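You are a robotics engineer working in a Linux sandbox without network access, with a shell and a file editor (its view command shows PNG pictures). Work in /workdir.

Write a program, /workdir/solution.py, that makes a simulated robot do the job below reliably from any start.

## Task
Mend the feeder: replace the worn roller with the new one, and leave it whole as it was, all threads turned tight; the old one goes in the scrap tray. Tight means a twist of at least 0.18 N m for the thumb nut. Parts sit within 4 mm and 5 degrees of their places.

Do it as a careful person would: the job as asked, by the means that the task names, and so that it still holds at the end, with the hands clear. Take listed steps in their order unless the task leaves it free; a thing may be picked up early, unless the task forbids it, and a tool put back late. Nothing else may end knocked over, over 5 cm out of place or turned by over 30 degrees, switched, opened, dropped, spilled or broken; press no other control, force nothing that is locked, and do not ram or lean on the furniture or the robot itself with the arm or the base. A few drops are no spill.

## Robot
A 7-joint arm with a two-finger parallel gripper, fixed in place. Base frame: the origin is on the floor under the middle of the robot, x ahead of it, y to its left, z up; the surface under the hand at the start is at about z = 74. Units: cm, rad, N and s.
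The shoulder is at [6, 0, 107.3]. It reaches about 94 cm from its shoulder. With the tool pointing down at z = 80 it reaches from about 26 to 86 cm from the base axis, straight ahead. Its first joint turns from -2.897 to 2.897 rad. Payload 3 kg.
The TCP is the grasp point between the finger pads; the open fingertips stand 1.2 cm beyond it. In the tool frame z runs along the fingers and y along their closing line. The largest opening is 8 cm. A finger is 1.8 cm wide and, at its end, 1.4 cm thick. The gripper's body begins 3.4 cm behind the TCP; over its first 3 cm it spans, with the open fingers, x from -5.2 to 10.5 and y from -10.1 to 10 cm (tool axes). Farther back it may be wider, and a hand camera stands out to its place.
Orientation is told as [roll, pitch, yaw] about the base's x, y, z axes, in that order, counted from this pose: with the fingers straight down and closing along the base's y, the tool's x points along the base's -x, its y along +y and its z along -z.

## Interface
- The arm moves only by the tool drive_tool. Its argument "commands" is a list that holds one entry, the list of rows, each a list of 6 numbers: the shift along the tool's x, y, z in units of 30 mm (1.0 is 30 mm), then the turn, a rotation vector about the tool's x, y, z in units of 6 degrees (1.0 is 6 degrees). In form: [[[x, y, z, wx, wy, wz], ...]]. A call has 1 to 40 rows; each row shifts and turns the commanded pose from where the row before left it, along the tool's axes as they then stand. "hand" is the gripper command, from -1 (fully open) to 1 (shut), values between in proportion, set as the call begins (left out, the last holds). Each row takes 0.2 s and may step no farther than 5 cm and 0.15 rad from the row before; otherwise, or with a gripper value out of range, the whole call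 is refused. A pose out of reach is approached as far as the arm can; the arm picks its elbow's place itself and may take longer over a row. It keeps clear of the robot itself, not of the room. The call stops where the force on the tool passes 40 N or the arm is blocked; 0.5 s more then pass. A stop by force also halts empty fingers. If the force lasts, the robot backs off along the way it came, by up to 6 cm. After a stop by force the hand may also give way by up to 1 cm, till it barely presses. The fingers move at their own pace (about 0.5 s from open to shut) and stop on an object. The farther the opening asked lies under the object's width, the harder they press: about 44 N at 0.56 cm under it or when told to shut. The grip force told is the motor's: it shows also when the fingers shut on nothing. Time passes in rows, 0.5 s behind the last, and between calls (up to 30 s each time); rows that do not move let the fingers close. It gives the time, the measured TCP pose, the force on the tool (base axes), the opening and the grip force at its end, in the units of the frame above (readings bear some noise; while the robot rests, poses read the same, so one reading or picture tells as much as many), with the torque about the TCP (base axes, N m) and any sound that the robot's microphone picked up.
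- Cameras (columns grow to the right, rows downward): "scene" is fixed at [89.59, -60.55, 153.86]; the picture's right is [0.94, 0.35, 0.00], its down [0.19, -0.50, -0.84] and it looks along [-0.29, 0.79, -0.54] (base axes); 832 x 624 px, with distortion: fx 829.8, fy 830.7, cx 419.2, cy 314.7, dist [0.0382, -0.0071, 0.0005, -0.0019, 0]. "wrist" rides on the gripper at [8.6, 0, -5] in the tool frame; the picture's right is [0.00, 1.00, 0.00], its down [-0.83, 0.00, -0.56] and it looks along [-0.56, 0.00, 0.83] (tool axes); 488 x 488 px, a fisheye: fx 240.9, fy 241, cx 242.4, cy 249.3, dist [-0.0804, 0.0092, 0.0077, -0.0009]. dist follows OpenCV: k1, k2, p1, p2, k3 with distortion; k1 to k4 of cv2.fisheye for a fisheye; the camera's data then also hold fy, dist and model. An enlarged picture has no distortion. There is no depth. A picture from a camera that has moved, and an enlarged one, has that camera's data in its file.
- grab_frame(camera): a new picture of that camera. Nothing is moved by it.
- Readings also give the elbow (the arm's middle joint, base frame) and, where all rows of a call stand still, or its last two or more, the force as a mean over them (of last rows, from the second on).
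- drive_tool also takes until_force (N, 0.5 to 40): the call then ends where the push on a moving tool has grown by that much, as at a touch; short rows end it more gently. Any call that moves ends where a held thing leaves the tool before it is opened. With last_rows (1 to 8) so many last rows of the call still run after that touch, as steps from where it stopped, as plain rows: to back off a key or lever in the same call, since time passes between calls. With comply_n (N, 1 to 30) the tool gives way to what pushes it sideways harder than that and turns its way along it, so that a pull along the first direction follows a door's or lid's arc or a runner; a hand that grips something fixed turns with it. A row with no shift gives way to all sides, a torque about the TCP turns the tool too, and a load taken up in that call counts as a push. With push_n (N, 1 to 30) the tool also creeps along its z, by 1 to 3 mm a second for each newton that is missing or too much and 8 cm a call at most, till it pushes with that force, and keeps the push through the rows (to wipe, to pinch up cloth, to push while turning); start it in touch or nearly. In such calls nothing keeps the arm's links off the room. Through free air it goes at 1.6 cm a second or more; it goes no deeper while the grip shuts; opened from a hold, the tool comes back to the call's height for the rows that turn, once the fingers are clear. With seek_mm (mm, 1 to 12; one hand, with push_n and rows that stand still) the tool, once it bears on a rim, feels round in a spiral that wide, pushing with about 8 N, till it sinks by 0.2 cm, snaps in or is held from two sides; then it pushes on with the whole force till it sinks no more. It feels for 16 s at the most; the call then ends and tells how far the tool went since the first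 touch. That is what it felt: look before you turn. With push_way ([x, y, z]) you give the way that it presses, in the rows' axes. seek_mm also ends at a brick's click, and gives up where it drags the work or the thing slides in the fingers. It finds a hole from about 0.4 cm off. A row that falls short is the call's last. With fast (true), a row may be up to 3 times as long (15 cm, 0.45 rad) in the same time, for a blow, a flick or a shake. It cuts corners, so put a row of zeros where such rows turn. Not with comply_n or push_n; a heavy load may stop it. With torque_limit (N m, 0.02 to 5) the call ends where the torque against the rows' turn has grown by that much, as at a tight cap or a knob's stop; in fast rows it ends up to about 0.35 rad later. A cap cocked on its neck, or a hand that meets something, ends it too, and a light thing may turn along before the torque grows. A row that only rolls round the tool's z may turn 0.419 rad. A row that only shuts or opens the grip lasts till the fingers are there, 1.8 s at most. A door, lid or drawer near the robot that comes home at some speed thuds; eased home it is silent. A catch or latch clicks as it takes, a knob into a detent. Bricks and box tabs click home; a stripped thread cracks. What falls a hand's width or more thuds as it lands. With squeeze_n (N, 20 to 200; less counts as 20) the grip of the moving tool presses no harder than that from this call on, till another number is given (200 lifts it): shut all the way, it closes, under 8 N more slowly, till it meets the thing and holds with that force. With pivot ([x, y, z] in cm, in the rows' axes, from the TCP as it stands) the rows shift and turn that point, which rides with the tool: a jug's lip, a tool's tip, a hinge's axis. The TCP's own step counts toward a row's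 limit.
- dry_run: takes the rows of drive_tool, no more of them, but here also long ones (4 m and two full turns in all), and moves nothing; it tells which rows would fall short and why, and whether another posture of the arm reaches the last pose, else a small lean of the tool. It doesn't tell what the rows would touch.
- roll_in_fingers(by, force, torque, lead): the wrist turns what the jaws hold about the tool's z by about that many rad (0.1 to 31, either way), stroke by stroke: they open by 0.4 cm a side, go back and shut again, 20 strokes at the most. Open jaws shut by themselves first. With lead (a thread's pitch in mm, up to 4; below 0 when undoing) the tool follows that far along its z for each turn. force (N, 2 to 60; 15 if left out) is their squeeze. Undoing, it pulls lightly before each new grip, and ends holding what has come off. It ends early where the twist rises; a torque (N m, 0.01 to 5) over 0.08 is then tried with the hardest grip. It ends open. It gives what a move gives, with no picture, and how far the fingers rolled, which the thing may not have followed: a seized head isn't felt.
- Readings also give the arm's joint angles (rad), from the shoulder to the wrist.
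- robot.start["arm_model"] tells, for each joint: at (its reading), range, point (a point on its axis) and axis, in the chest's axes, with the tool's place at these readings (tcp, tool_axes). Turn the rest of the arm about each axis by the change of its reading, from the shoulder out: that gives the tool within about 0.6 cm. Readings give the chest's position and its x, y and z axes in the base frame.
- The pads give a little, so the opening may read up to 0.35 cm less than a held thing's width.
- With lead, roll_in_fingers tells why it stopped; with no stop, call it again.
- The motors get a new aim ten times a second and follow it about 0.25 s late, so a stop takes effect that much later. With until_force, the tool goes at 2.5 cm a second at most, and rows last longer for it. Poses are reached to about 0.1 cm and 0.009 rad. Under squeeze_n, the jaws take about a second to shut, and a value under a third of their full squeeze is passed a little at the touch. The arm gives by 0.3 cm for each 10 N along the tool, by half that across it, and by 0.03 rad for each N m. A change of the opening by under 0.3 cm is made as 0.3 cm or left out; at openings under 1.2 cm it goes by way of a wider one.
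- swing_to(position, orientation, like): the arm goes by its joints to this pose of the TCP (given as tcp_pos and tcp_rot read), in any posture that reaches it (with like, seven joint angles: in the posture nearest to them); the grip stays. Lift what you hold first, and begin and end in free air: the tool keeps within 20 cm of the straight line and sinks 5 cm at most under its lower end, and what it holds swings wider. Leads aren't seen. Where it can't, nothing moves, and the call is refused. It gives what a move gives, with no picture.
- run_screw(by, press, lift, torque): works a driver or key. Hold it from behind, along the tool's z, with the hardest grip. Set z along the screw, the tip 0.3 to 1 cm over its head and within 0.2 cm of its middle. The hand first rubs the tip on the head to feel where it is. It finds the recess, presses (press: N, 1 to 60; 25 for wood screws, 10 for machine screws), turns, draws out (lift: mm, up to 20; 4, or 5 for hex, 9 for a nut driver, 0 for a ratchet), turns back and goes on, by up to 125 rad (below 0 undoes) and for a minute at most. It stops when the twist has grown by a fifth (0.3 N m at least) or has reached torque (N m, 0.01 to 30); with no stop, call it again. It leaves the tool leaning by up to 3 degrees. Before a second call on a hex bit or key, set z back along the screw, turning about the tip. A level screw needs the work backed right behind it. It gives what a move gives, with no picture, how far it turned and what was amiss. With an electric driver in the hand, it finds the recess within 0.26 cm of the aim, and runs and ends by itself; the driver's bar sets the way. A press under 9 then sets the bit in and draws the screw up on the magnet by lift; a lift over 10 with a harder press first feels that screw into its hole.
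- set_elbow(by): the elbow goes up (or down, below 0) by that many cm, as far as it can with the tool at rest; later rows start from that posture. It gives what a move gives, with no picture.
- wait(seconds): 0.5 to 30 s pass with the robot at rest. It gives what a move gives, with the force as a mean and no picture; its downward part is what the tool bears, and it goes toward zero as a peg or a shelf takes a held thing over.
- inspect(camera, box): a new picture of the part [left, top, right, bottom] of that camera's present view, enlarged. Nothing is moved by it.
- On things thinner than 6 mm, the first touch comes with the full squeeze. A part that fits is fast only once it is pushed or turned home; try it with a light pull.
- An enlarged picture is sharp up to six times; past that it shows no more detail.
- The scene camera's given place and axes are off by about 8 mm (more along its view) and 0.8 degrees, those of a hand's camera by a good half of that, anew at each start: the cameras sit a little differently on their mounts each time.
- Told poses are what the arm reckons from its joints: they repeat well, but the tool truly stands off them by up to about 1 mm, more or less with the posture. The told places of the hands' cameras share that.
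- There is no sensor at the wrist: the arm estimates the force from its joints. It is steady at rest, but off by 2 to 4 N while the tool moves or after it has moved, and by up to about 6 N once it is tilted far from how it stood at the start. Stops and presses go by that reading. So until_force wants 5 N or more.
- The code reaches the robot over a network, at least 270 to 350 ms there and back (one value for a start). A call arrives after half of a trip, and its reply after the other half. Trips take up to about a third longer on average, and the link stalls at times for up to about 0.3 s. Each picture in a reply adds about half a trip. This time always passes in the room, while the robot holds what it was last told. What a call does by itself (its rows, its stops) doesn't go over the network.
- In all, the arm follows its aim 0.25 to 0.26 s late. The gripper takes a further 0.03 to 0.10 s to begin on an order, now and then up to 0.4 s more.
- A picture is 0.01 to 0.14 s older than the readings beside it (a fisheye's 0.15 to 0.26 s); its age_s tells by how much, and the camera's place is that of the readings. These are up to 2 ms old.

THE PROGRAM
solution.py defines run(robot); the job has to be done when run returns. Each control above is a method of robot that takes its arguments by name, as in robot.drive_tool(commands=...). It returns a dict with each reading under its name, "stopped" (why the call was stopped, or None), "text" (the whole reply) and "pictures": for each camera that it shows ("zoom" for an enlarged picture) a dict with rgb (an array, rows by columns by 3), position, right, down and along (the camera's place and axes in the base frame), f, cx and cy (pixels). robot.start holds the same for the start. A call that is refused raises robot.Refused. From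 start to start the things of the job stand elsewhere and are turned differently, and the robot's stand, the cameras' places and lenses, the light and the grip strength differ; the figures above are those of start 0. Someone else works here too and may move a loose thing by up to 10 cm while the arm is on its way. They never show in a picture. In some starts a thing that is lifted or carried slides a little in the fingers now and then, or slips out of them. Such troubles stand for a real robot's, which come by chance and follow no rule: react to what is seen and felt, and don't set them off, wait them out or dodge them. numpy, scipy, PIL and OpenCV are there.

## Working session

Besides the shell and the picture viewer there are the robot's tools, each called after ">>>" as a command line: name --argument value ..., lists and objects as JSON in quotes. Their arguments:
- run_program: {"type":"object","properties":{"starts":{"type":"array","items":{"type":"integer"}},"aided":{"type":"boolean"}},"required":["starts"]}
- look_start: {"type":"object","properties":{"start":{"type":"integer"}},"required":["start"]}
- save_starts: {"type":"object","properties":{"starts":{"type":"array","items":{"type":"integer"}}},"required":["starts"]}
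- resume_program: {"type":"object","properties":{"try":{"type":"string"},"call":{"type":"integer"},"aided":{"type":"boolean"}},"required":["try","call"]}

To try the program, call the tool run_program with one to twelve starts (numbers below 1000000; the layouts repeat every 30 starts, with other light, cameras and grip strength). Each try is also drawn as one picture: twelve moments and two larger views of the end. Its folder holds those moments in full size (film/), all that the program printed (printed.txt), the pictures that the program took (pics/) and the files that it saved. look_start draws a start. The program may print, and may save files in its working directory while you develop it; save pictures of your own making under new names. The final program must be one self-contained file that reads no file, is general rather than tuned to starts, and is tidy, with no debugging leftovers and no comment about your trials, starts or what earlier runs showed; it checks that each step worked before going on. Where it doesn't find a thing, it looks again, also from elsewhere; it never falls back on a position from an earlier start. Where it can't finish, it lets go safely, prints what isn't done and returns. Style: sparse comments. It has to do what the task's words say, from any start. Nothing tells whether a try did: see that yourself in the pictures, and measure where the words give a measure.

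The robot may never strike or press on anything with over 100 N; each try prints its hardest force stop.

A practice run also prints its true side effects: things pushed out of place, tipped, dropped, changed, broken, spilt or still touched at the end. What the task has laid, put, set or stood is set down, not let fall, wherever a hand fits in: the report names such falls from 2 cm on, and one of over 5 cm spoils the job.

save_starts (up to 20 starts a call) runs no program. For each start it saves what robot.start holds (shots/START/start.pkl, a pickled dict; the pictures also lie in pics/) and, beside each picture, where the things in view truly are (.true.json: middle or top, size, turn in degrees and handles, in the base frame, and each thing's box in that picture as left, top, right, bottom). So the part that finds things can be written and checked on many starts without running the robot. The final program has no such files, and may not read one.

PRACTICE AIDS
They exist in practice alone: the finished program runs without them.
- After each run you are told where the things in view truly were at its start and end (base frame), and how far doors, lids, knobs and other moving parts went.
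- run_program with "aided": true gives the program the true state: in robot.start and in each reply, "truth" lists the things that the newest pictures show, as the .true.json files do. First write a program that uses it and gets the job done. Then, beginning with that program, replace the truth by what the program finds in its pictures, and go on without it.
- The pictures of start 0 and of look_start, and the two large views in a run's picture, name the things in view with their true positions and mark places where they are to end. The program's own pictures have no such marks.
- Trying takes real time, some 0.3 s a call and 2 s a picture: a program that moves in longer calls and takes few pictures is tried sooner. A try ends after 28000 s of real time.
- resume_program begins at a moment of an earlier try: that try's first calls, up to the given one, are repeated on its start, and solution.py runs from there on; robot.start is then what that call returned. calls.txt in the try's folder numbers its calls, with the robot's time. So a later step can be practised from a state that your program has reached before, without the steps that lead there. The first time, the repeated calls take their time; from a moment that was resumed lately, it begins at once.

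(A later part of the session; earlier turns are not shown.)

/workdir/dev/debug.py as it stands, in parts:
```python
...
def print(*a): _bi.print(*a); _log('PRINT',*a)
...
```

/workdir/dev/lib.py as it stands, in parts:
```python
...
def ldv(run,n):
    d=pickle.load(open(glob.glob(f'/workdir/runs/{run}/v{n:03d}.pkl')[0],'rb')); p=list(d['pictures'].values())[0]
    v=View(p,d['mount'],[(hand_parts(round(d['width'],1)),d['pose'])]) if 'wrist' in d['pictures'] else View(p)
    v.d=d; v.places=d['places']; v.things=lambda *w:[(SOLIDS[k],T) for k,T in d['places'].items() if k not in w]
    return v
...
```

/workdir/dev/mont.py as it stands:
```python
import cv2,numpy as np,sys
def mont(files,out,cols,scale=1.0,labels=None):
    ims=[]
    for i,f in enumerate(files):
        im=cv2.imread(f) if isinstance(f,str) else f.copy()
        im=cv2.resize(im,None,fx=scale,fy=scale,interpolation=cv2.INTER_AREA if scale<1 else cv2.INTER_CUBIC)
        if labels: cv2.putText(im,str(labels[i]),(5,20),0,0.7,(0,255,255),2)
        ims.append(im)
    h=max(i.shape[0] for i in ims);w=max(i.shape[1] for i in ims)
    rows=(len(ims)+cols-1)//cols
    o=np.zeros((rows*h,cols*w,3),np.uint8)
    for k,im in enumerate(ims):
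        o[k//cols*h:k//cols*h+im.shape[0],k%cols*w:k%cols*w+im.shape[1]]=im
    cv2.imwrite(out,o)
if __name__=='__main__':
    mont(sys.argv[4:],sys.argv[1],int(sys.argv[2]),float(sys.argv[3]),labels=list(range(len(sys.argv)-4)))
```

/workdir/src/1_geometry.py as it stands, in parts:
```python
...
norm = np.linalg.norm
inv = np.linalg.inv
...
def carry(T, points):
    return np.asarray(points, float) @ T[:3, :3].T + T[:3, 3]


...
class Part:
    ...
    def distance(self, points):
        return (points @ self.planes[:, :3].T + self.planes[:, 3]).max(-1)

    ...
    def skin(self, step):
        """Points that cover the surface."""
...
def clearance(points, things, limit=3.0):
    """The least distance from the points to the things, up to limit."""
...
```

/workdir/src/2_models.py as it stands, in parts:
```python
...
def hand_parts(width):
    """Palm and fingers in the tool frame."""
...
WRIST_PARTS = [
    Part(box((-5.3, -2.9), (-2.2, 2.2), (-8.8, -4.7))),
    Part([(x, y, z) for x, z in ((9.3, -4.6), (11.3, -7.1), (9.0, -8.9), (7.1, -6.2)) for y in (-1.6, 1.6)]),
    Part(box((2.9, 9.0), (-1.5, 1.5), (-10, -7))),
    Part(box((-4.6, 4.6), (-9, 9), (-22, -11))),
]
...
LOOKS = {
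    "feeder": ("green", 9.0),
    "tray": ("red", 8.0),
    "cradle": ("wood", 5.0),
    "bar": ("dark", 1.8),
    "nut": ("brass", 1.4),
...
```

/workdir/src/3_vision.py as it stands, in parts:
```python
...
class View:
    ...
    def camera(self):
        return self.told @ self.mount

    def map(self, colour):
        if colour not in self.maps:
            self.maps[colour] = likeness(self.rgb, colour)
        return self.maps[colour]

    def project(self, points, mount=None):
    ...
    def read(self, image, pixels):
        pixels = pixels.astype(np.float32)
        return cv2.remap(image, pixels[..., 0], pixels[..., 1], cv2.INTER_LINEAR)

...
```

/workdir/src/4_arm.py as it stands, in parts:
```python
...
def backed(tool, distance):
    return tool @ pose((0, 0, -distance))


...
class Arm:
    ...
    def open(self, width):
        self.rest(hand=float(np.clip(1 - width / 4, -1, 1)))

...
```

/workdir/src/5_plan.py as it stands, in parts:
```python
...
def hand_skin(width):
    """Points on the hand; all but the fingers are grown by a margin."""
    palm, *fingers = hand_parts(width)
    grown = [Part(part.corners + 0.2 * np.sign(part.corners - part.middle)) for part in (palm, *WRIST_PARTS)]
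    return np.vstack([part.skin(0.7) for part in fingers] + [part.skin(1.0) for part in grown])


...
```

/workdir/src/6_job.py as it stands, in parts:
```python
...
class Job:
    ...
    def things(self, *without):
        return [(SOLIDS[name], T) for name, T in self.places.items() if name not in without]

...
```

```bash
cd /workdir && grep -E "check worn|locate worn|suspects worn" runs/026_start22/log.txt | head -12 | cut -c1-170; echo; grep -n -A28 "^pick new roller" runs/026_start23/log.txt | head -34 | cut -c1-200; for s in 26 29; do echo "== $s"; grep -n -B6 -A3 "not on the stud" runs/026_start$s/log.txt | cut -c1-200; done
```

```text
check worn roller shown 1.00 share 0.38 res 0.72 [26.14 13.35  2.4 ] x[0.99 0.15 0.  ] z[ 0.02 -0.12  0.99]  
check worn roller shown 1.00 share 0.34 res -1.00 [26.06 13.23  2.4 ] x[0.99 0.16 0.  ] z[ 0.02 -0.12  0.99] LOST 
suspects worn roller [[28.  13.2  2.6] [17.5 18.1  8.2] [18.9 23.7  3.3]] 7.8s 
locate worn roller 4 views [26.15 13.34  2.33] x[0.99 0.16 0.  ] z[-0.04  0.23  0.97] 0 best 0.38 of 9 14.8s 
check worn roller shown 0.97 share 0.36 res 0.45 [26.16 13.34  2.33] x[0.99 0.15 0.  ] z[-0.04  0.23  0.97] LOST 
suspects worn roller [[28.7 13.9  1.9] [17.5 18.8  7.5] [18.9 23.7  3.3]] 2.3s 
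locate worn roller 4 views None 0 best 0.33 of 9 5.6s 
locate worn roller 4 views None 0 best 0.13 of 11 13.3s 
locate worn roller 4 views None 0 best 0.17 of 8 11.8s 
suspects worn roller [[28.  13.2  2.6] [26.6  6.2  2.6] [17.5 18.8  7.5]] 6.9s 
locate worn roller 4 views None 0 best 0.08 of 8 8.4s 
suspects worn roller [[17.5 23.7  2.6] [26.6  6.2  2.6] [28.  13.2  2.6]] 6.0s 

192:pick new roller
193-plan new roller cost 1.0 at [-0.06  0.    0.6 ] z [ 0.1  -0.   -0.99] open 5.2 tool [-14.53   1.71   2.59] lean 15 w 1.80 17.3s
194-  #110 t409.5 drive 4 {'hand': -0.3} -> [-3.93 -4.98 37.06] lean 0 w -0.99 F[-0.5, -0.5, -0.1] Mz -0.13 w5.22 g0.1  
195-  #111 t415.4 drive 25  -> [-15.87   1.58   7.49] lean 15 w 1.78 F[-0.8, 1.0, 0.4] Mz 0.12 w5.22 g0.0  
196-  #112 pic wrist
197-check new roller shown 1.00 share 0.88 res 0.96 [-14.37   1.82   2.02] x[0.26 0.96 0.01] z[ 0.03 -0.01  1.  ]  
198-plan new roller cost 1.0 at [-0.06  0.    0.6 ] z [ 0.1  -0.   -0.99] open 5.2 tool [-14.53   1.8    2.59] lean 15 w 1.78 17.6s
199-  #113 t422.0 drive 4 {'hand': -0.3} -> [-15.88   1.49   7.5 ] lean 15 w 1.78 F[-1.5, 0.3, 0.3] Mz 0.01 w5.22 g0.0  
200-  #114 t423.1 drive 1  -> [-15.81   1.57   7.48] lean 15 w 1.77 F[-1.2, 0.2, 0.3] Mz 0.0 w5.22 g0.1  
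201-  #115 t426.2 drive 13 {'until_force': 8.0} -> [-14.98   1.77   4.07] lean 15 w 1.78 F[-0.4, -0.4, 1.8] Mz -0.12 w5.22 g0.1 stopped in row 12: the force on the tool changed by as much  
202-  #116 t427.7 drive 4 {'until_force': 8.0} -> [-14.95   1.76   4.04] lean 16 w 1.78 F[-0.2, -1.1, -0.1] Mz -0.2 w5.22 g0.0 stopped in row 3: the force on the tool changed by as much a 
203-let_go
204-  #117 t429.3 drive 4 {'hand': -0.3} -> [-14.95   1.76   4.06] lean 16 w 1.78 F[-0.2, -1.3, 0.0] Mz -0.2 w5.22 g0.1  
205-  #118 t432.4 drive 11 {'until_force': 12} -> [-16.2    1.53   8.91] lean 15 w 1.76 F[-0.6, 0.7, -1.0] Mz -0.26 w5.22 g0.0  
206-lose new roller
207-PRINT Trying to fit the new roller: the new roller was missed.
208-take_stock
209-  #119 t439.1 drive 25  -> [-3.95 -5.01 36.99] lean 0 w -0.99 F[0.9, 0.1, 0.0] Mz -0.15 w5.22 g0.0  
210-  #120 pic wrist
211-check nut shown 1.00 share 0.94 res 0.87 [  9.16 -13.05   0.9 ] x[ 0.76 -0.65 -0.  ] z[ 0. -0.  1.]  
212-check bar shown 1.00 share 1.00 res 0.81 [ -8.89 -16.99   0.7 ] x[1. 0. 0.] z[-0.  0.  1.]  
213-check worn roller shown 1.00 share 0.62 res 0.60 [27.29 -4.71  2.4 ] x[ 0.96  0.29 -0.  ] z[ 0.03 -0.12  0.99]  
214-check tray shown 0.87 share 0.96 res 0.98 [27.7  -4.24 -0.  ] x[-0.96 -0.27  0.  ] z[0. 0. 1.]  
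215-check cradle shown 1.00 share 0.80 res 0.98 [-27.02  -5.88   0.  ] x[-1.    0.04  0.  ] z[0. 0. 1.]  
216-  #121 t440.9 drive 1  -> [-4.02 -4.98 37.02] lean 0 w -0.99 F[1.0, -0.1, -0.1] Mz -0.11 w5.22 g0.1  
217-  #122 pic wrist
218-  #123 t444.7 drive 11  -> [14.06 -5.03 29.91] lean 0 w -0.03 F[0.7, -1.1, -1.4] Mz -0.22 w5.22 g0.0  
219-  #124 pic wrist
220-  #125 t450.2 drive 19  -> [-18.06  -4.97  29.92] lean 0 w -1.70 F[0.0, -0.7, 0.7] Mz -0.03 w5.22 g0.0  
--
234:pick new roller
235-plan new roller cost 1.0 at [-0.06  0.    0.6 ] z [ 0.1  -0.   -0.99] open 5.2 tool [-14.53   1.79   2.56] lean 15 w 1.78 7.4s
236-  #135 t475.3 drive 4 {'hand': -0.3} -> [-14.14   4.97  13.59] lean 0 w 2.11 F[-1.2, -0.7, -0.6] Mz -0.04 w5.22 g0.1  
237-  #136 t478.1 drive 6  -> [-15.84   1.55   7.35] lean 15 w 1.77 F[0.9, -0.1, -1.2] Mz -0.01 w5.22 g0.1  
== 26
371-  #229 pic wrist
372-lose nut
373-check nut shown 0.86 share 0.36 res 0.53 [8.8  0.01 9.21] x[1.   0.07 0.  ] z[-0.  0.  1.] LOST 
374-let_go
375-  #230 t786.4 drive 4 {'hand': -0.2} -> [8.79 0.06 9.79] lean 0 w -1.70 F[-1.0, 0.7, -1.0] Mz -0.08 w4.79 g0.1  
376-  #231 t789.4 drive 11 {'until_force': 12} -> [ 8.83  0.08 14.78] lean 0 w -1.69 F[-1.0, 0.7, -0.2] Mz 0.14 w4.79 g0.1  
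377:PRINT Trying to screw the thumb nut on tight: the nut is not on the stud.
378-take_stock
379-  #232 t792.5 drive 10  -> [-4.06 -5.06 36.9 ] lean 0 w -0.77 F[-1.4, 0.2, -0.9] Mz 0.0 w4.79 g0.1  
380-  #233 pic wrist
== 29
412-  #267 pic wrist
413-lose nut
414-check nut shown 0.93 share 0.47 res 0.38 [ 8.8  -0.    9.19] x[ 1.   -0.01 -0.  ] z[ 0. -0.  1.] LOST 
415-let_go
416-  #268 t829.3 drive 4 {'hand': -0.2} -> [ 8.8   0.02 14.7 ] lean 0 w -0.40 F[-1.8, -0.7, -1.5] Mz -0.09 w4.78 g0.0  
417-  #269 t832.2 drive 10 {'until_force': 12} -> [ 8.82 -0.01 19.75] lean 0 w -0.41 F[-0.3, -1.2, -1.4] Mz -0.29 w4.78 g0.1  
418:PRINT Trying to screw the thumb nut on tight: the nut is not on the stud.
419-take_stock
420-  #270 t834.5 drive 6  -> [-3.96 -4.98 36.98] lean 0 w -0.84 F[0.9, -1.4, -1.9] Mz -0.18 w4.78 g0.0  
421-  #271 pic wrist
```

```bash
cd /workdir && grep -E "LOST|^locate|^search .* False|^PRINT" runs/026_start{21,24,27,28,10,3,14,9,26,29}/log.txt | cut -c10-200; cat runs/026*/log.txt | grep ^check | awk '{n=$2; if ($3=="roller") {n=$2; sh=$7; r=$9} else {sh=$6; r=$8}; if (sh>=0) print n, sh, r}' | python3 -c "
import sys,collections,numpy as np
d=collections.defaultdict(list)
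for l in sys.stdin:
    n,a,b=l.split(); d[n].append((float(a),float(b)))
for n,v in d.items():
    v=np.array(v); print(n,len(v),'share',np.percentile(v[:,0],[0,2,10,50]).round(2),'res',np.percentile(v[v[:,1]>=0,1],[0,2,10,50]).round(2))"
```

```text
start21/log.txt:locate new roller 4 views [-12.77   5.35   1.97] x[-0.07  1.   -0.01] z[-0.02  0.    1.  ] 0 best 0.84 of 9 17.5s 
start21/log.txt:check worn roller shown 1.00 share 0.42 res 0.41 [24.9   1.13  2.4 ] x[ 1.    0.02 -0.  ] z[ 0.   -0.12  0.99] LOST 
start21/log.txt:locate worn roller 4 views None 0 best 0.32 of 9 33.2s 
start21/log.txt:locate worn roller 4 views [24.94  1.01  2.3 ] x[1. 0. 0.] z[-0.01  0.41  0.91] 0 best 0.49 of 10 21.2s 
start21/log.txt:check worn roller shown 0.98 share 0.50 res 0.42 [24.97  1.12  2.3 ] x[1.   0.01 0.  ] z[-0.01  0.41  0.91] LOST 
start21/log.txt:locate worn roller 4 views None 0 best 0.32 of 9 12.0s 
start21/log.txt:locate worn roller 4 views [24.95  1.    2.31] x[1.   0.   0.01] z[-0.01  0.31  0.95] 0 best 0.52 of 8 15.2s 
start21/log.txt:check worn roller shown 0.97 share 0.48 res 0.43 [24.98  1.15  2.31] x[1.   0.01 0.01] z[-0.01  0.31  0.95] LOST 
start21/log.txt:locate worn roller 4 views None 0 best 0.34 of 8 14.5s 
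start21/log.txt:locate worn roller 4 views [24.93  1.01  2.29] x[1.   0.   0.01] z[-0.01  0.15  0.99] 0 best 0.5 of 8 9.8s 
start21/log.txt:check worn roller shown 0.96 share 0.52 res 0.53 [25.    1.07  2.29] x[1.   0.01 0.01] z[-0.01  0.15  0.99] LOST 
start21/log.txt:locate worn roller 4 views None 0 best 0.31 of 9 18.8s 
start21/log.txt:locate worn roller 4 views [24.93  1.01  2.29] x[1. 0. 0.] z[-0.   -0.02  1.  ] 0 best 0.49 of 8 10.3s 
start21/log.txt:PRINT The feeder is mended.
start24/log.txt:locate new roller 4 views [-10.04 -21.01   1.99] x[ 0.49 -0.87  0.  ] z[0.07 0.04 1.  ] 0 best 0.87 of 11 8.8s 
start24/log.txt:check worn roller shown 1.00 share 0.34 res -1.00 [21.6   3.61  2.4 ] x[0.99 0.12 0.  ] z[-0.  0.  1.] LOST 
start24/log.txt:locate worn roller 4 views [21.67  3.67  2.3 ] x[0.99 0.11 0.  ] z[ 0.01 -0.12  0.99] 0 best 0.52 of 10 32.3s 
start24/log.txt:check worn roller shown 0.97 share 0.50 res 0.53 [21.66  3.8   2.3 ] x[0.99 0.13 0.  ] z[ 0.01 -0.12  0.99] LOST 
start24/log.txt:locate worn roller 4 views [21.67  3.66  2.36] x[0.99 0.12 0.  ] z[ 0.03 -0.25  0.97] 0 best 0.52 of 10 16.0s 
start24/log.txt:check nut shown 1.00 share 0.00 res -1.00 [ 14.99 -10.83   0.9 ] x[ 0.71 -0.71 -0.  ] z[0. 0. 1.] LOST 
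start24/log.txt:locate nut 4 views [ 15.78 -16.73   0.88] x[ 0.22 -0.98 -0.03] z[ 0.01 -0.03  1.  ] 0 best 0.95 of 11 2.8s 
start24/log.txt:PRINT Trying to screw the thumb nut on tight: the nut slipped out of the fingers.
start24/log.txt:check worn roller shown 1.00 share 0.54 res 0.54 [21.56  3.78  2.36] x[0.99 0.12 0.  ] z[ 0.03 -0.25  0.97] LOST 
start24/log.txt:locate nut 4 views [ 14.72 -14.3    0.9 ] x[0.91 0.42 0.01] z[ 0.01 -0.03  1.  ] 0 best 0.97 of 11 6.4s 
start24/log.txt:locate worn roller 4 views [21.69  3.68  2.34] x[0.99 0.11 0.  ] z[-0.02  0.13  0.99] 0 best 0.45 of 9 9.4s 
start24/log.txt:PRINT The feeder is mended.
start27/log.txt:locate new roller 4 views [ -9.46 -10.69   1.95] x[-0.68 -0.73 -0.  ] z[-0.07  0.07  1.  ] 0 best 0.9 of 10 6.6s 
start27/log.txt:PRINT The feeder is mended.
start28/log.txt:locate new roller 4 views [-29.82  11.51   2.04] x[ 0.84  0.55 -0.  ] z[-0.01  0.01  1.  ] 0 best 0.86 of 8 19.7s 
start28/log.txt:PRINT The feeder is mended.
start10/log.txt:locate new roller 4 views [-30.18  16.51   1.99] x[1.   0.08 0.  ] z[ 0.   -0.06  1.  ] 0 best 0.84 of 9 5.4s 
start10/log.txt:check worn roller shown 1.00 share 0.35 res -1.00 [26.51  4.79  2.4 ] x[ 0.98  0.22 -0.  ] z[ 0. -0.  1.] LOST 
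start10/log.txt:locate worn roller 4 views [26.52  4.85  2.35] x[0.98 0.21 0.01] z[-0.1   0.4   0.91] 0 best 0.46 of 10 27.9s 
start10/log.txt:check worn roller shown 1.00 share 0.44 res 0.43 [26.59  5.04  2.35] x[0.98 0.22 0.01] z[-0.1   0.4   0.91] LOST 
start10/log.txt:locate worn roller 4 views [26.52  4.84  2.32] x[0.98 0.21 0.01] z[-0.05  0.2   0.98] 0 best 0.45 of 10 15.2s 
start10/log.txt:check worn roller shown 0.97 share 0.47 res 0.40 [26.8   5.07  2.32] x[0.98 0.22 0.01] z[-0.05  0.2   0.98] LOST 
start10/log.txt:locate worn roller 4 views [26.51  4.84  2.33] x[0.98 0.22 0.01] z[-0.03  0.11  0.99] 0 best 0.46 of 10 20.4s 
start10/log.txt:check worn roller shown 0.98 share 0.46 res 0.42 [26.85  5.12  2.33] x[0.98 0.21 0.01] z[-0.03  0.11  0.99] LOST 
start10/log.txt:locate worn roller 4 views [26.51  4.84  2.36] x[0.98 0.22 0.01] z[-0.06  0.23  0.97] 0 best 0.44 of 10 12.3s 
start10/log.txt:check worn roller shown 1.00 share 0.47 res 0.50 [26.58  5.01  2.36] x[0.98 0.21 0.01] z[-0.06  0.23  0.97] LOST 
start10/log.txt:locate worn roller 4 views [26.51  4.85  2.34] x[0.98 0.22 0.  ] z[ 0.02 -0.09  1.  ] 0 best 0.45 of 10 13.1s 
start10/log.txt:PRINT The feeder is mended.
start3/log.txt:locate new roller 4 views [-13.96   5.38   2.06] x[-0.03 -1.   -0.  ] z[ 0.25 -0.01  0.97] 0 best 0.9 of 10 21.8s 
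start3/log.txt:check worn roller shown 1.00 share 0.31 res -1.00 [30.45  2.2   2.4 ] x[0.85 0.53 0.  ] z[ 0.06 -0.1   0.99] LOST 
start3/log.txt:locate worn roller 4 views [30.45  2.14  2.35] x[ 0.86  0.51 -0.  ] z[ 0.02 -0.03  1.  ] 0 best 0.45 of 9 19.5s 
start3/log.txt:check worn roller shown 1.00 share 0.67 res 0.53 [30.35  2.05  2.35] x[ 0.86  0.51 -0.  ] z[ 0.02 -0.03  1.  ] LOST 
start3/log.txt:locate worn roller 4 views [30.43  2.15  2.38] x[0.86 0.52 0.01] z[ 0.21 -0.37  0.9 ] 0 best 0.45 of 10 30.7s 
start3/log.txt:check worn roller shown 1.00 share 0.64 res 0.54 [30.28  2.09  2.38] x[0.86 0.52 0.01] z[ 0.21 -0.37  0.9 ] LOST 
start3/log.txt:locate worn roller 4 views [30.46  2.1   2.4 ] x[0.86 0.51 0.01] z[ 0.15 -0.27  0.95] 0 best 0.46 of 10 20.8s 
start3/log.txt:PRINT The feeder is mended.
start14/log.txt:locate new roller 4 views [-13.62   8.51   1.94] x[-0.45  0.89 -0.  ] z[0.19 0.1  0.98] 0 best 0.82 of 11 3.7s 
start14/log.txt:check worn roller shown 1.00 share 0.34 res -1.00 [ 19.82 -10.12   2.4 ] x[-0.87 -0.5   0.  ] z[-0.06  0.11  0.99] LOST 
start14/log.txt:locate worn roller 4 views [19.72 -9.98  2.35] x[-0.88 -0.48 -0.  ] z[-0.1   0.17  0.98] 0 best 0.51 of 8 28.7s 
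start14/log.txt:PRINT The feeder is mended.
start9/log.txt:locate new roller 4 views [-19.29  -1.28   2.04] x[-0.22  0.98  0.  ] z[0.08 0.02 1.  ] 0 best 0.81 of 10 5.7s 
start9/log.txt:check worn roller shown 1.00 share 0.30 res -1.00 [27.63 -3.62  2.4 ] x[ 1.    0.07 -0.  ] z[ 0.01 -0.12  0.99] LOST 
start9/log.txt:locate worn roller 4 views [27.64 -3.45  2.34] x[1.   0.07 0.01] z[ 0.   -0.17  0.99] 0 best 0.47 of 9 22.7s 
start9/log.txt:check bar shown 1.00 share 0.00 res -1.00 [ -8.88 -15.     0.7 ] x[1. 0. 0.] z[-0.  0.  1.] LOST 
start9/log.txt:locate bar 4 views [-14.61 -21.6    0.7 ] x[-0.99  0.11  0.  ] z[-0. -0.  1.] 0 best 0.86 of 31 24.5s 
start9/log.txt:check worn roller shown 0.99 share 0.65 res 0.54 [27.63 -3.36  2.34] x[1.   0.08 0.01] z[ 0.   -0.17  0.99] LOST 
start9/log.txt:locate worn roller 4 views [27.66 -3.43  2.39] x[1.   0.07 0.01] z[-0.03  0.34  0.94] 0 best 0.48 of 8 12.0s 
start9/log.txt:PRINT The feeder is mended.
start26/log.txt:locate new roller 4 views [  4.86 -10.49   1.97] x[-1.    0.04  0.  ] z[ 0.   -0.02  1.  ] 0 best 0.85 of 10 4.8s 
start26/log.txt:check nut shown 0.86 share 0.36 res 0.53 [8.8  0.01 9.21] x[1.   0.07 0.  ] z[-0.  0.  1.] LOST 
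start26/log.txt:PRINT Trying to screw the thumb nut on tight: the nut is not on the stud.
start26/log.txt:locate nut 4 views [8.82 0.01 9.17] x[-0.8 -0.6 -0. ] z[ 0.02 -0.03  1.  ] 0 best 0.89 of 12 8.1s 
start26/log.txt:PRINT The feeder is mended.
start29/log.txt:locate new roller 4 views [-22.9   -9.47   2.01] x[-0.77  0.63 -0.01] z[0.09 0.12 0.99] 0 best 0.87 of 9 8.0s 
start29/log.txt:check worn roller shown 1.00 share 0.31 res -1.00 [21.78 -6.2   2.4 ] x[ 0.96 -0.27 -0.  ] z[-0. -0.  1.] LOST 
start29/log.txt:locate worn roller 4 views [21.79 -6.17  2.35] x[ 0.96 -0.26  0.  ] z[-0.09 -0.3   0.95] 0 best 0.45 of 8 25.7s 
start29/log.txt:check nut shown 0.93 share 0.47 res 0.38 [ 8.8  -0.    9.19] x[ 1.   -0.01 -0.  ] z[ 0. -0.  1.] LOST 
start29/log.txt:PRINT Trying to screw the thumb nut on tight: the nut is not on the stud.
start29/log.txt:locate nut 4 views [8.81 0.01 9.19] x[ 0.98  0.2  -0.01] z[ 0.01 -0.01  1.  ] 0 best 0.83 of 12 7.8s 
start29/log.txt:PRINT The feeder is mended.
nut 245 share [0.   0.61 0.71 0.84] res [0.38 0.7  0.85 0.9 ]
tray 81 share [0.66 0.67 0.69 0.8 ] res [0.89 0.9  0.95 0.98]
cradle 81 share [0.49 0.5  0.55 0.8 ] res [0.96 0.96 0.96 0.98]
new 81 share [0.73 0.76 0.79 0.85] res [0.78 0.79 0.84 0.89]
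bar 84 share [0.   0.58 0.68 0.96] res [0.44 0.46 0.73 0.8 ]
worn 64 share [0.3  0.31 0.35 0.58] res [0.4  0.41 0.44 0.58]
```

```bash
cd /workdir && cat > dev/chk.py <<'E'
# crops of pictures for check lines: python3 dev/chk.py 'glob' name maxres maxshare
exec(open('/workdir/dev/lib.py').read())
pat,name,mr,ms=sys.argv[1],sys.argv[2],float(sys.argv[3]),float(sys.argv[4])
ims=[];lab=[]
for d in sorted(glob.glob(f'/workdir/runs/{pat}')):
    n=None;cnt=0
    for l in open(d+'/log.txt'):
        m=re.match(r'  #(\d+) pic',l)
        if m: n=int(m[1])
        m=re.match(f'check {name} shown (\S+) share (\S+) res (\S+)',l)
        if m and float(m[2])>0.1 and (0<float(m[3])<mr or float(m[2])<ms) and cnt<2:
            v=ldv(os.path.basename(d),n); T=v.places[name]; c=v.project(T[:3,3]); R=v.lens['f']*(8 if name!='nut' else 3.2)/norm(T[:3,3]-v.camera[:3,3])
            x0,y0=max(c[0]-R,0),max(c[1]-R,0); sl=np.s_[int(y0):int(y0+2*R),int(x0):int(x0+2*R)]
            a=v.lens['rgb'][sl][:,:,::-1]; b=cv2.cvtColor((v.map(LOOKS[name][0])[sl]*255).astype(np.uint8),cv2.COLOR_GRAY2BGR)
            ims+= [cv2.resize(x,(270,270),interpolation=cv2.INTER_CUBIC) for x in (a,b)]; lab+=[f'{d[-7:]} {n}',f'{m[2]} {m[3]}']; cnt+=1
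mont(ims[:24],'/workdir/dev/m.png',6,labels=lab[:24])
E
python3 dev/chk.py '026*' 'worn roller' 0.5 0.33 2>&1 | grep -v -i warn; cp dev/m.png dev/m1.png; python3 dev/chk.py '026*' nut 0.75 0.55 2>/dev/null; cp dev/m.png dev/m2.png;  python3 dev/chk.py '026*' bar 0.6 0.55 2>/dev/null; python3 -c "
import cv2,numpy as np
a=[cv2.imread(f'/workdir/dev/{n}.png') for n in ('m2','m')]; w=max(x.shape[1] for x in a)
cv2.imwrite('/workdir/dev/m2.png',np.vstack([np.pad(x,((0,0),(0,w-x.shape[1]),(0,0))) for x in a]))"
```

```text
  m=re.match(f'check {name} shown (\S+) share (\S+) res (\S+)',l)
```

View /workdir/dev/m1.png

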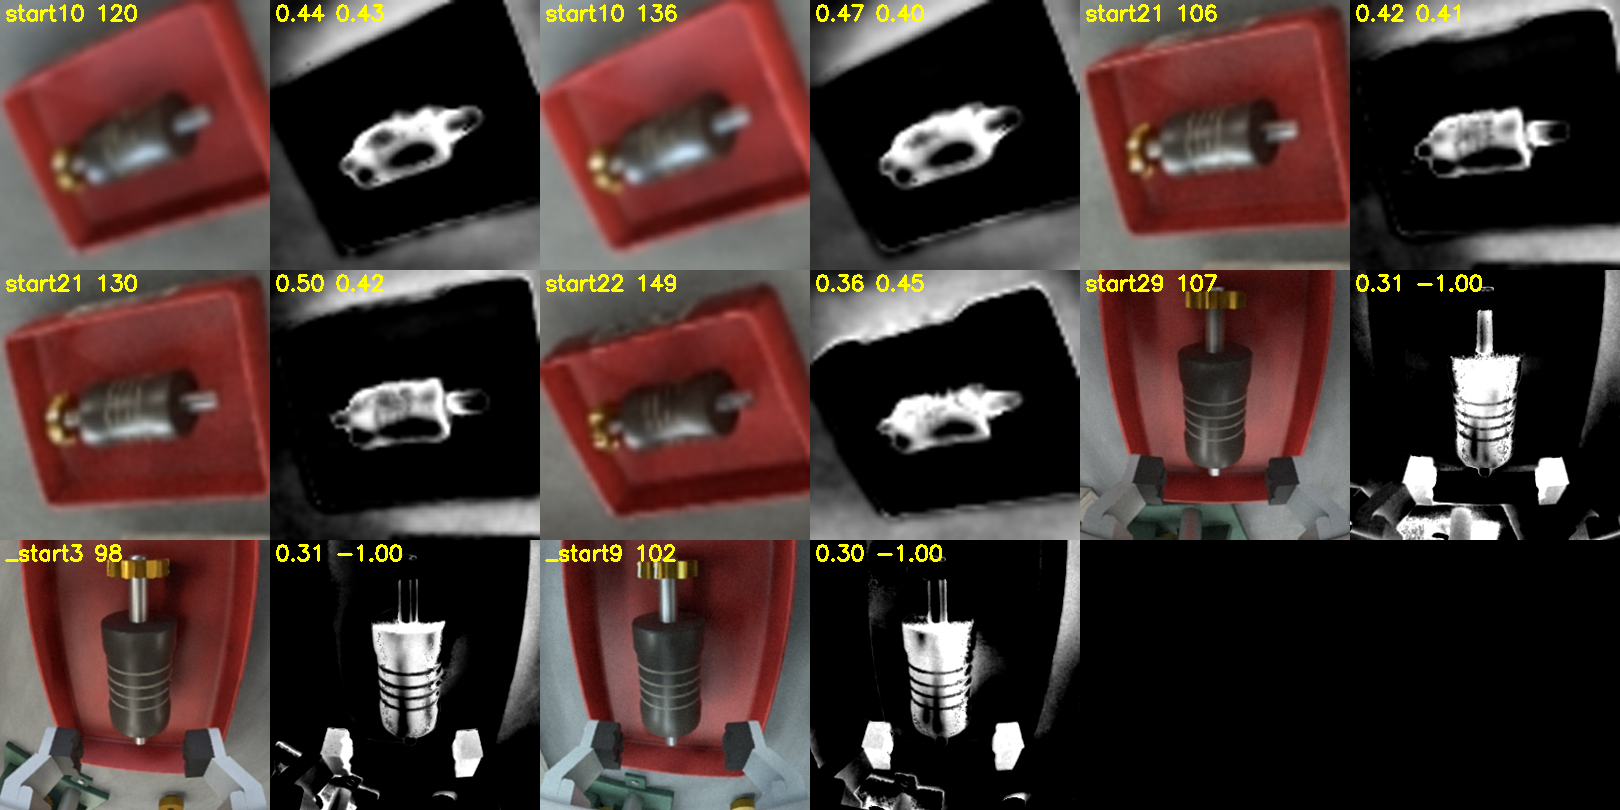

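View /workdir/dev/m2.png

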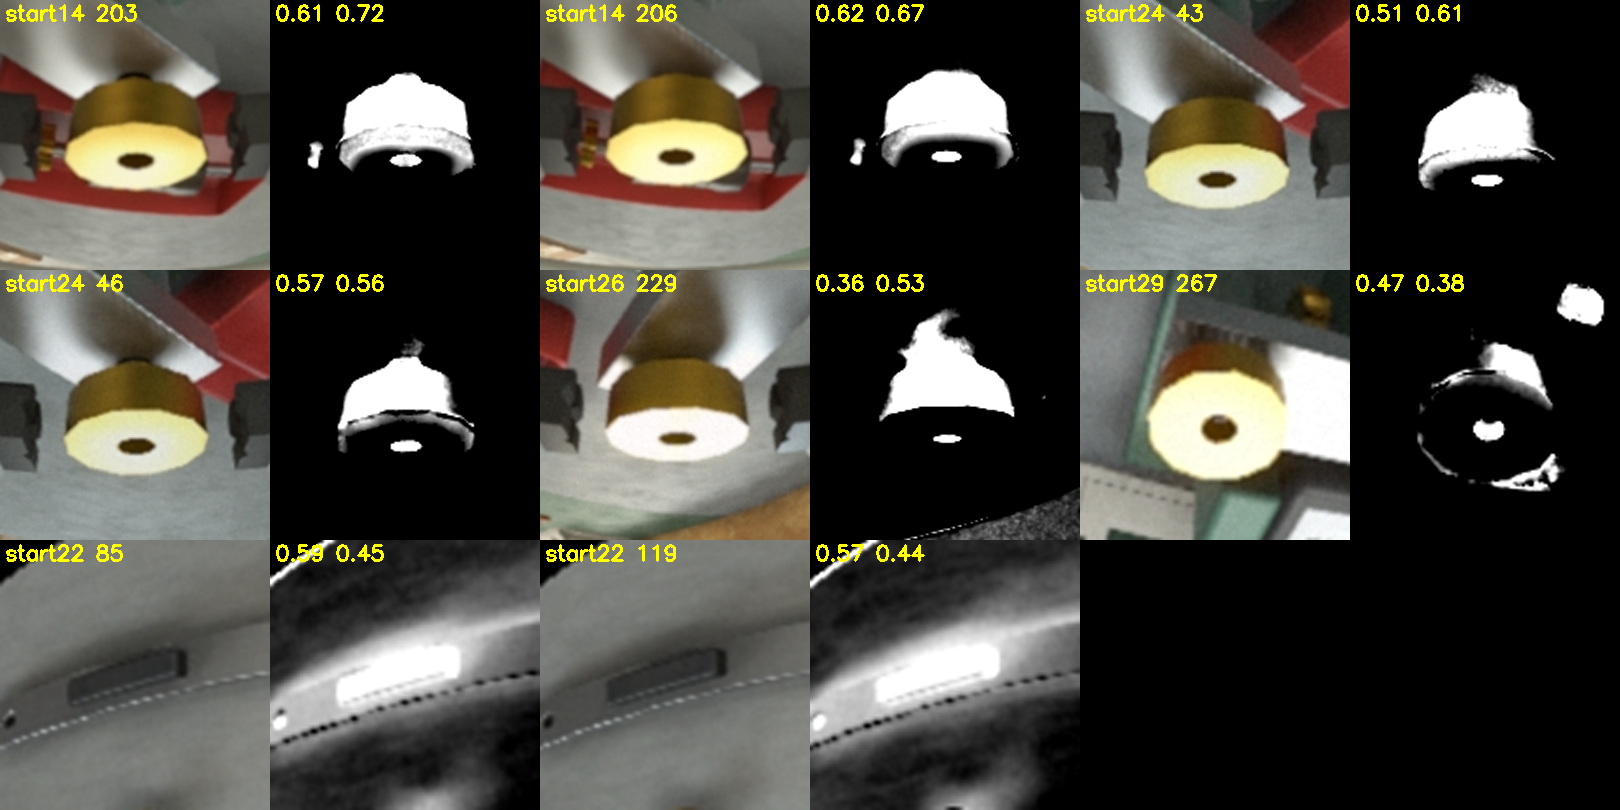

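```bash
cd /workdir && cat > dev/t3.py <<'E'
exec(open('/workdir/dev/lib.py').read())
from scipy.spatial import cKDTree
palm,*f=hand_parts(5.2)
for p,st in [(palm,1.0),(f[0],0.7),(f[1],0.7),*[(w,1.0) for w in WRIST_PARTS]]:
    s=p.skin(st); d=cKDTree(s).query(p.skin(0.15))[0]; print(len(s),d.max().round(2),np.percentile(d,95).round(2))
v=ldv('026_start23',112); F=v.places['feeder']; tool=v.d['pose']
for dz in np.arange(2,5.1,0.5):
    t=backed(tool,-dz); top=carry(F,(-8.8,0,9.5))
    print(dz,(inv(F)@t)[:3,3].round(2),'skin clearance',round(clearance(carry(t,hand_skin(5.2)),v.things('new roller')),2),'stud top to palm',palm.distance(carry(inv(t),top)).round(2))
E
python3 dev/t3.py
```

```text
973 0.72 0.5
82 0.42 0.32
117 0.49 0.36
164 0.81 0.52
97 0.88 0.6
146 0.73 0.55
1688 0.7 0.51
2.0 [-15.35   1.67   5.56] skin clearance 0.95 stud top to palm 1.42
2.5 [-15.22   1.69   5.08] skin clearance 0.64 stud top to palm 0.92
3.0 [-15.09   1.71   4.6 ] skin clearance 0.16 stud top to palm 0.42
3.5 [-14.96   1.74   4.11] skin clearance -0.22 stud top to palm -0.08
4.0 [-14.83   1.76   3.63] skin clearance -0.11 stud top to palm -0.58
4.5 [-14.7    1.78   3.15] skin clearance -0.0 stud top to palm -1.08
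5.0 [-14.57   1.81   2.67] skin clearance 0.11 stud top to palm -1.58
```

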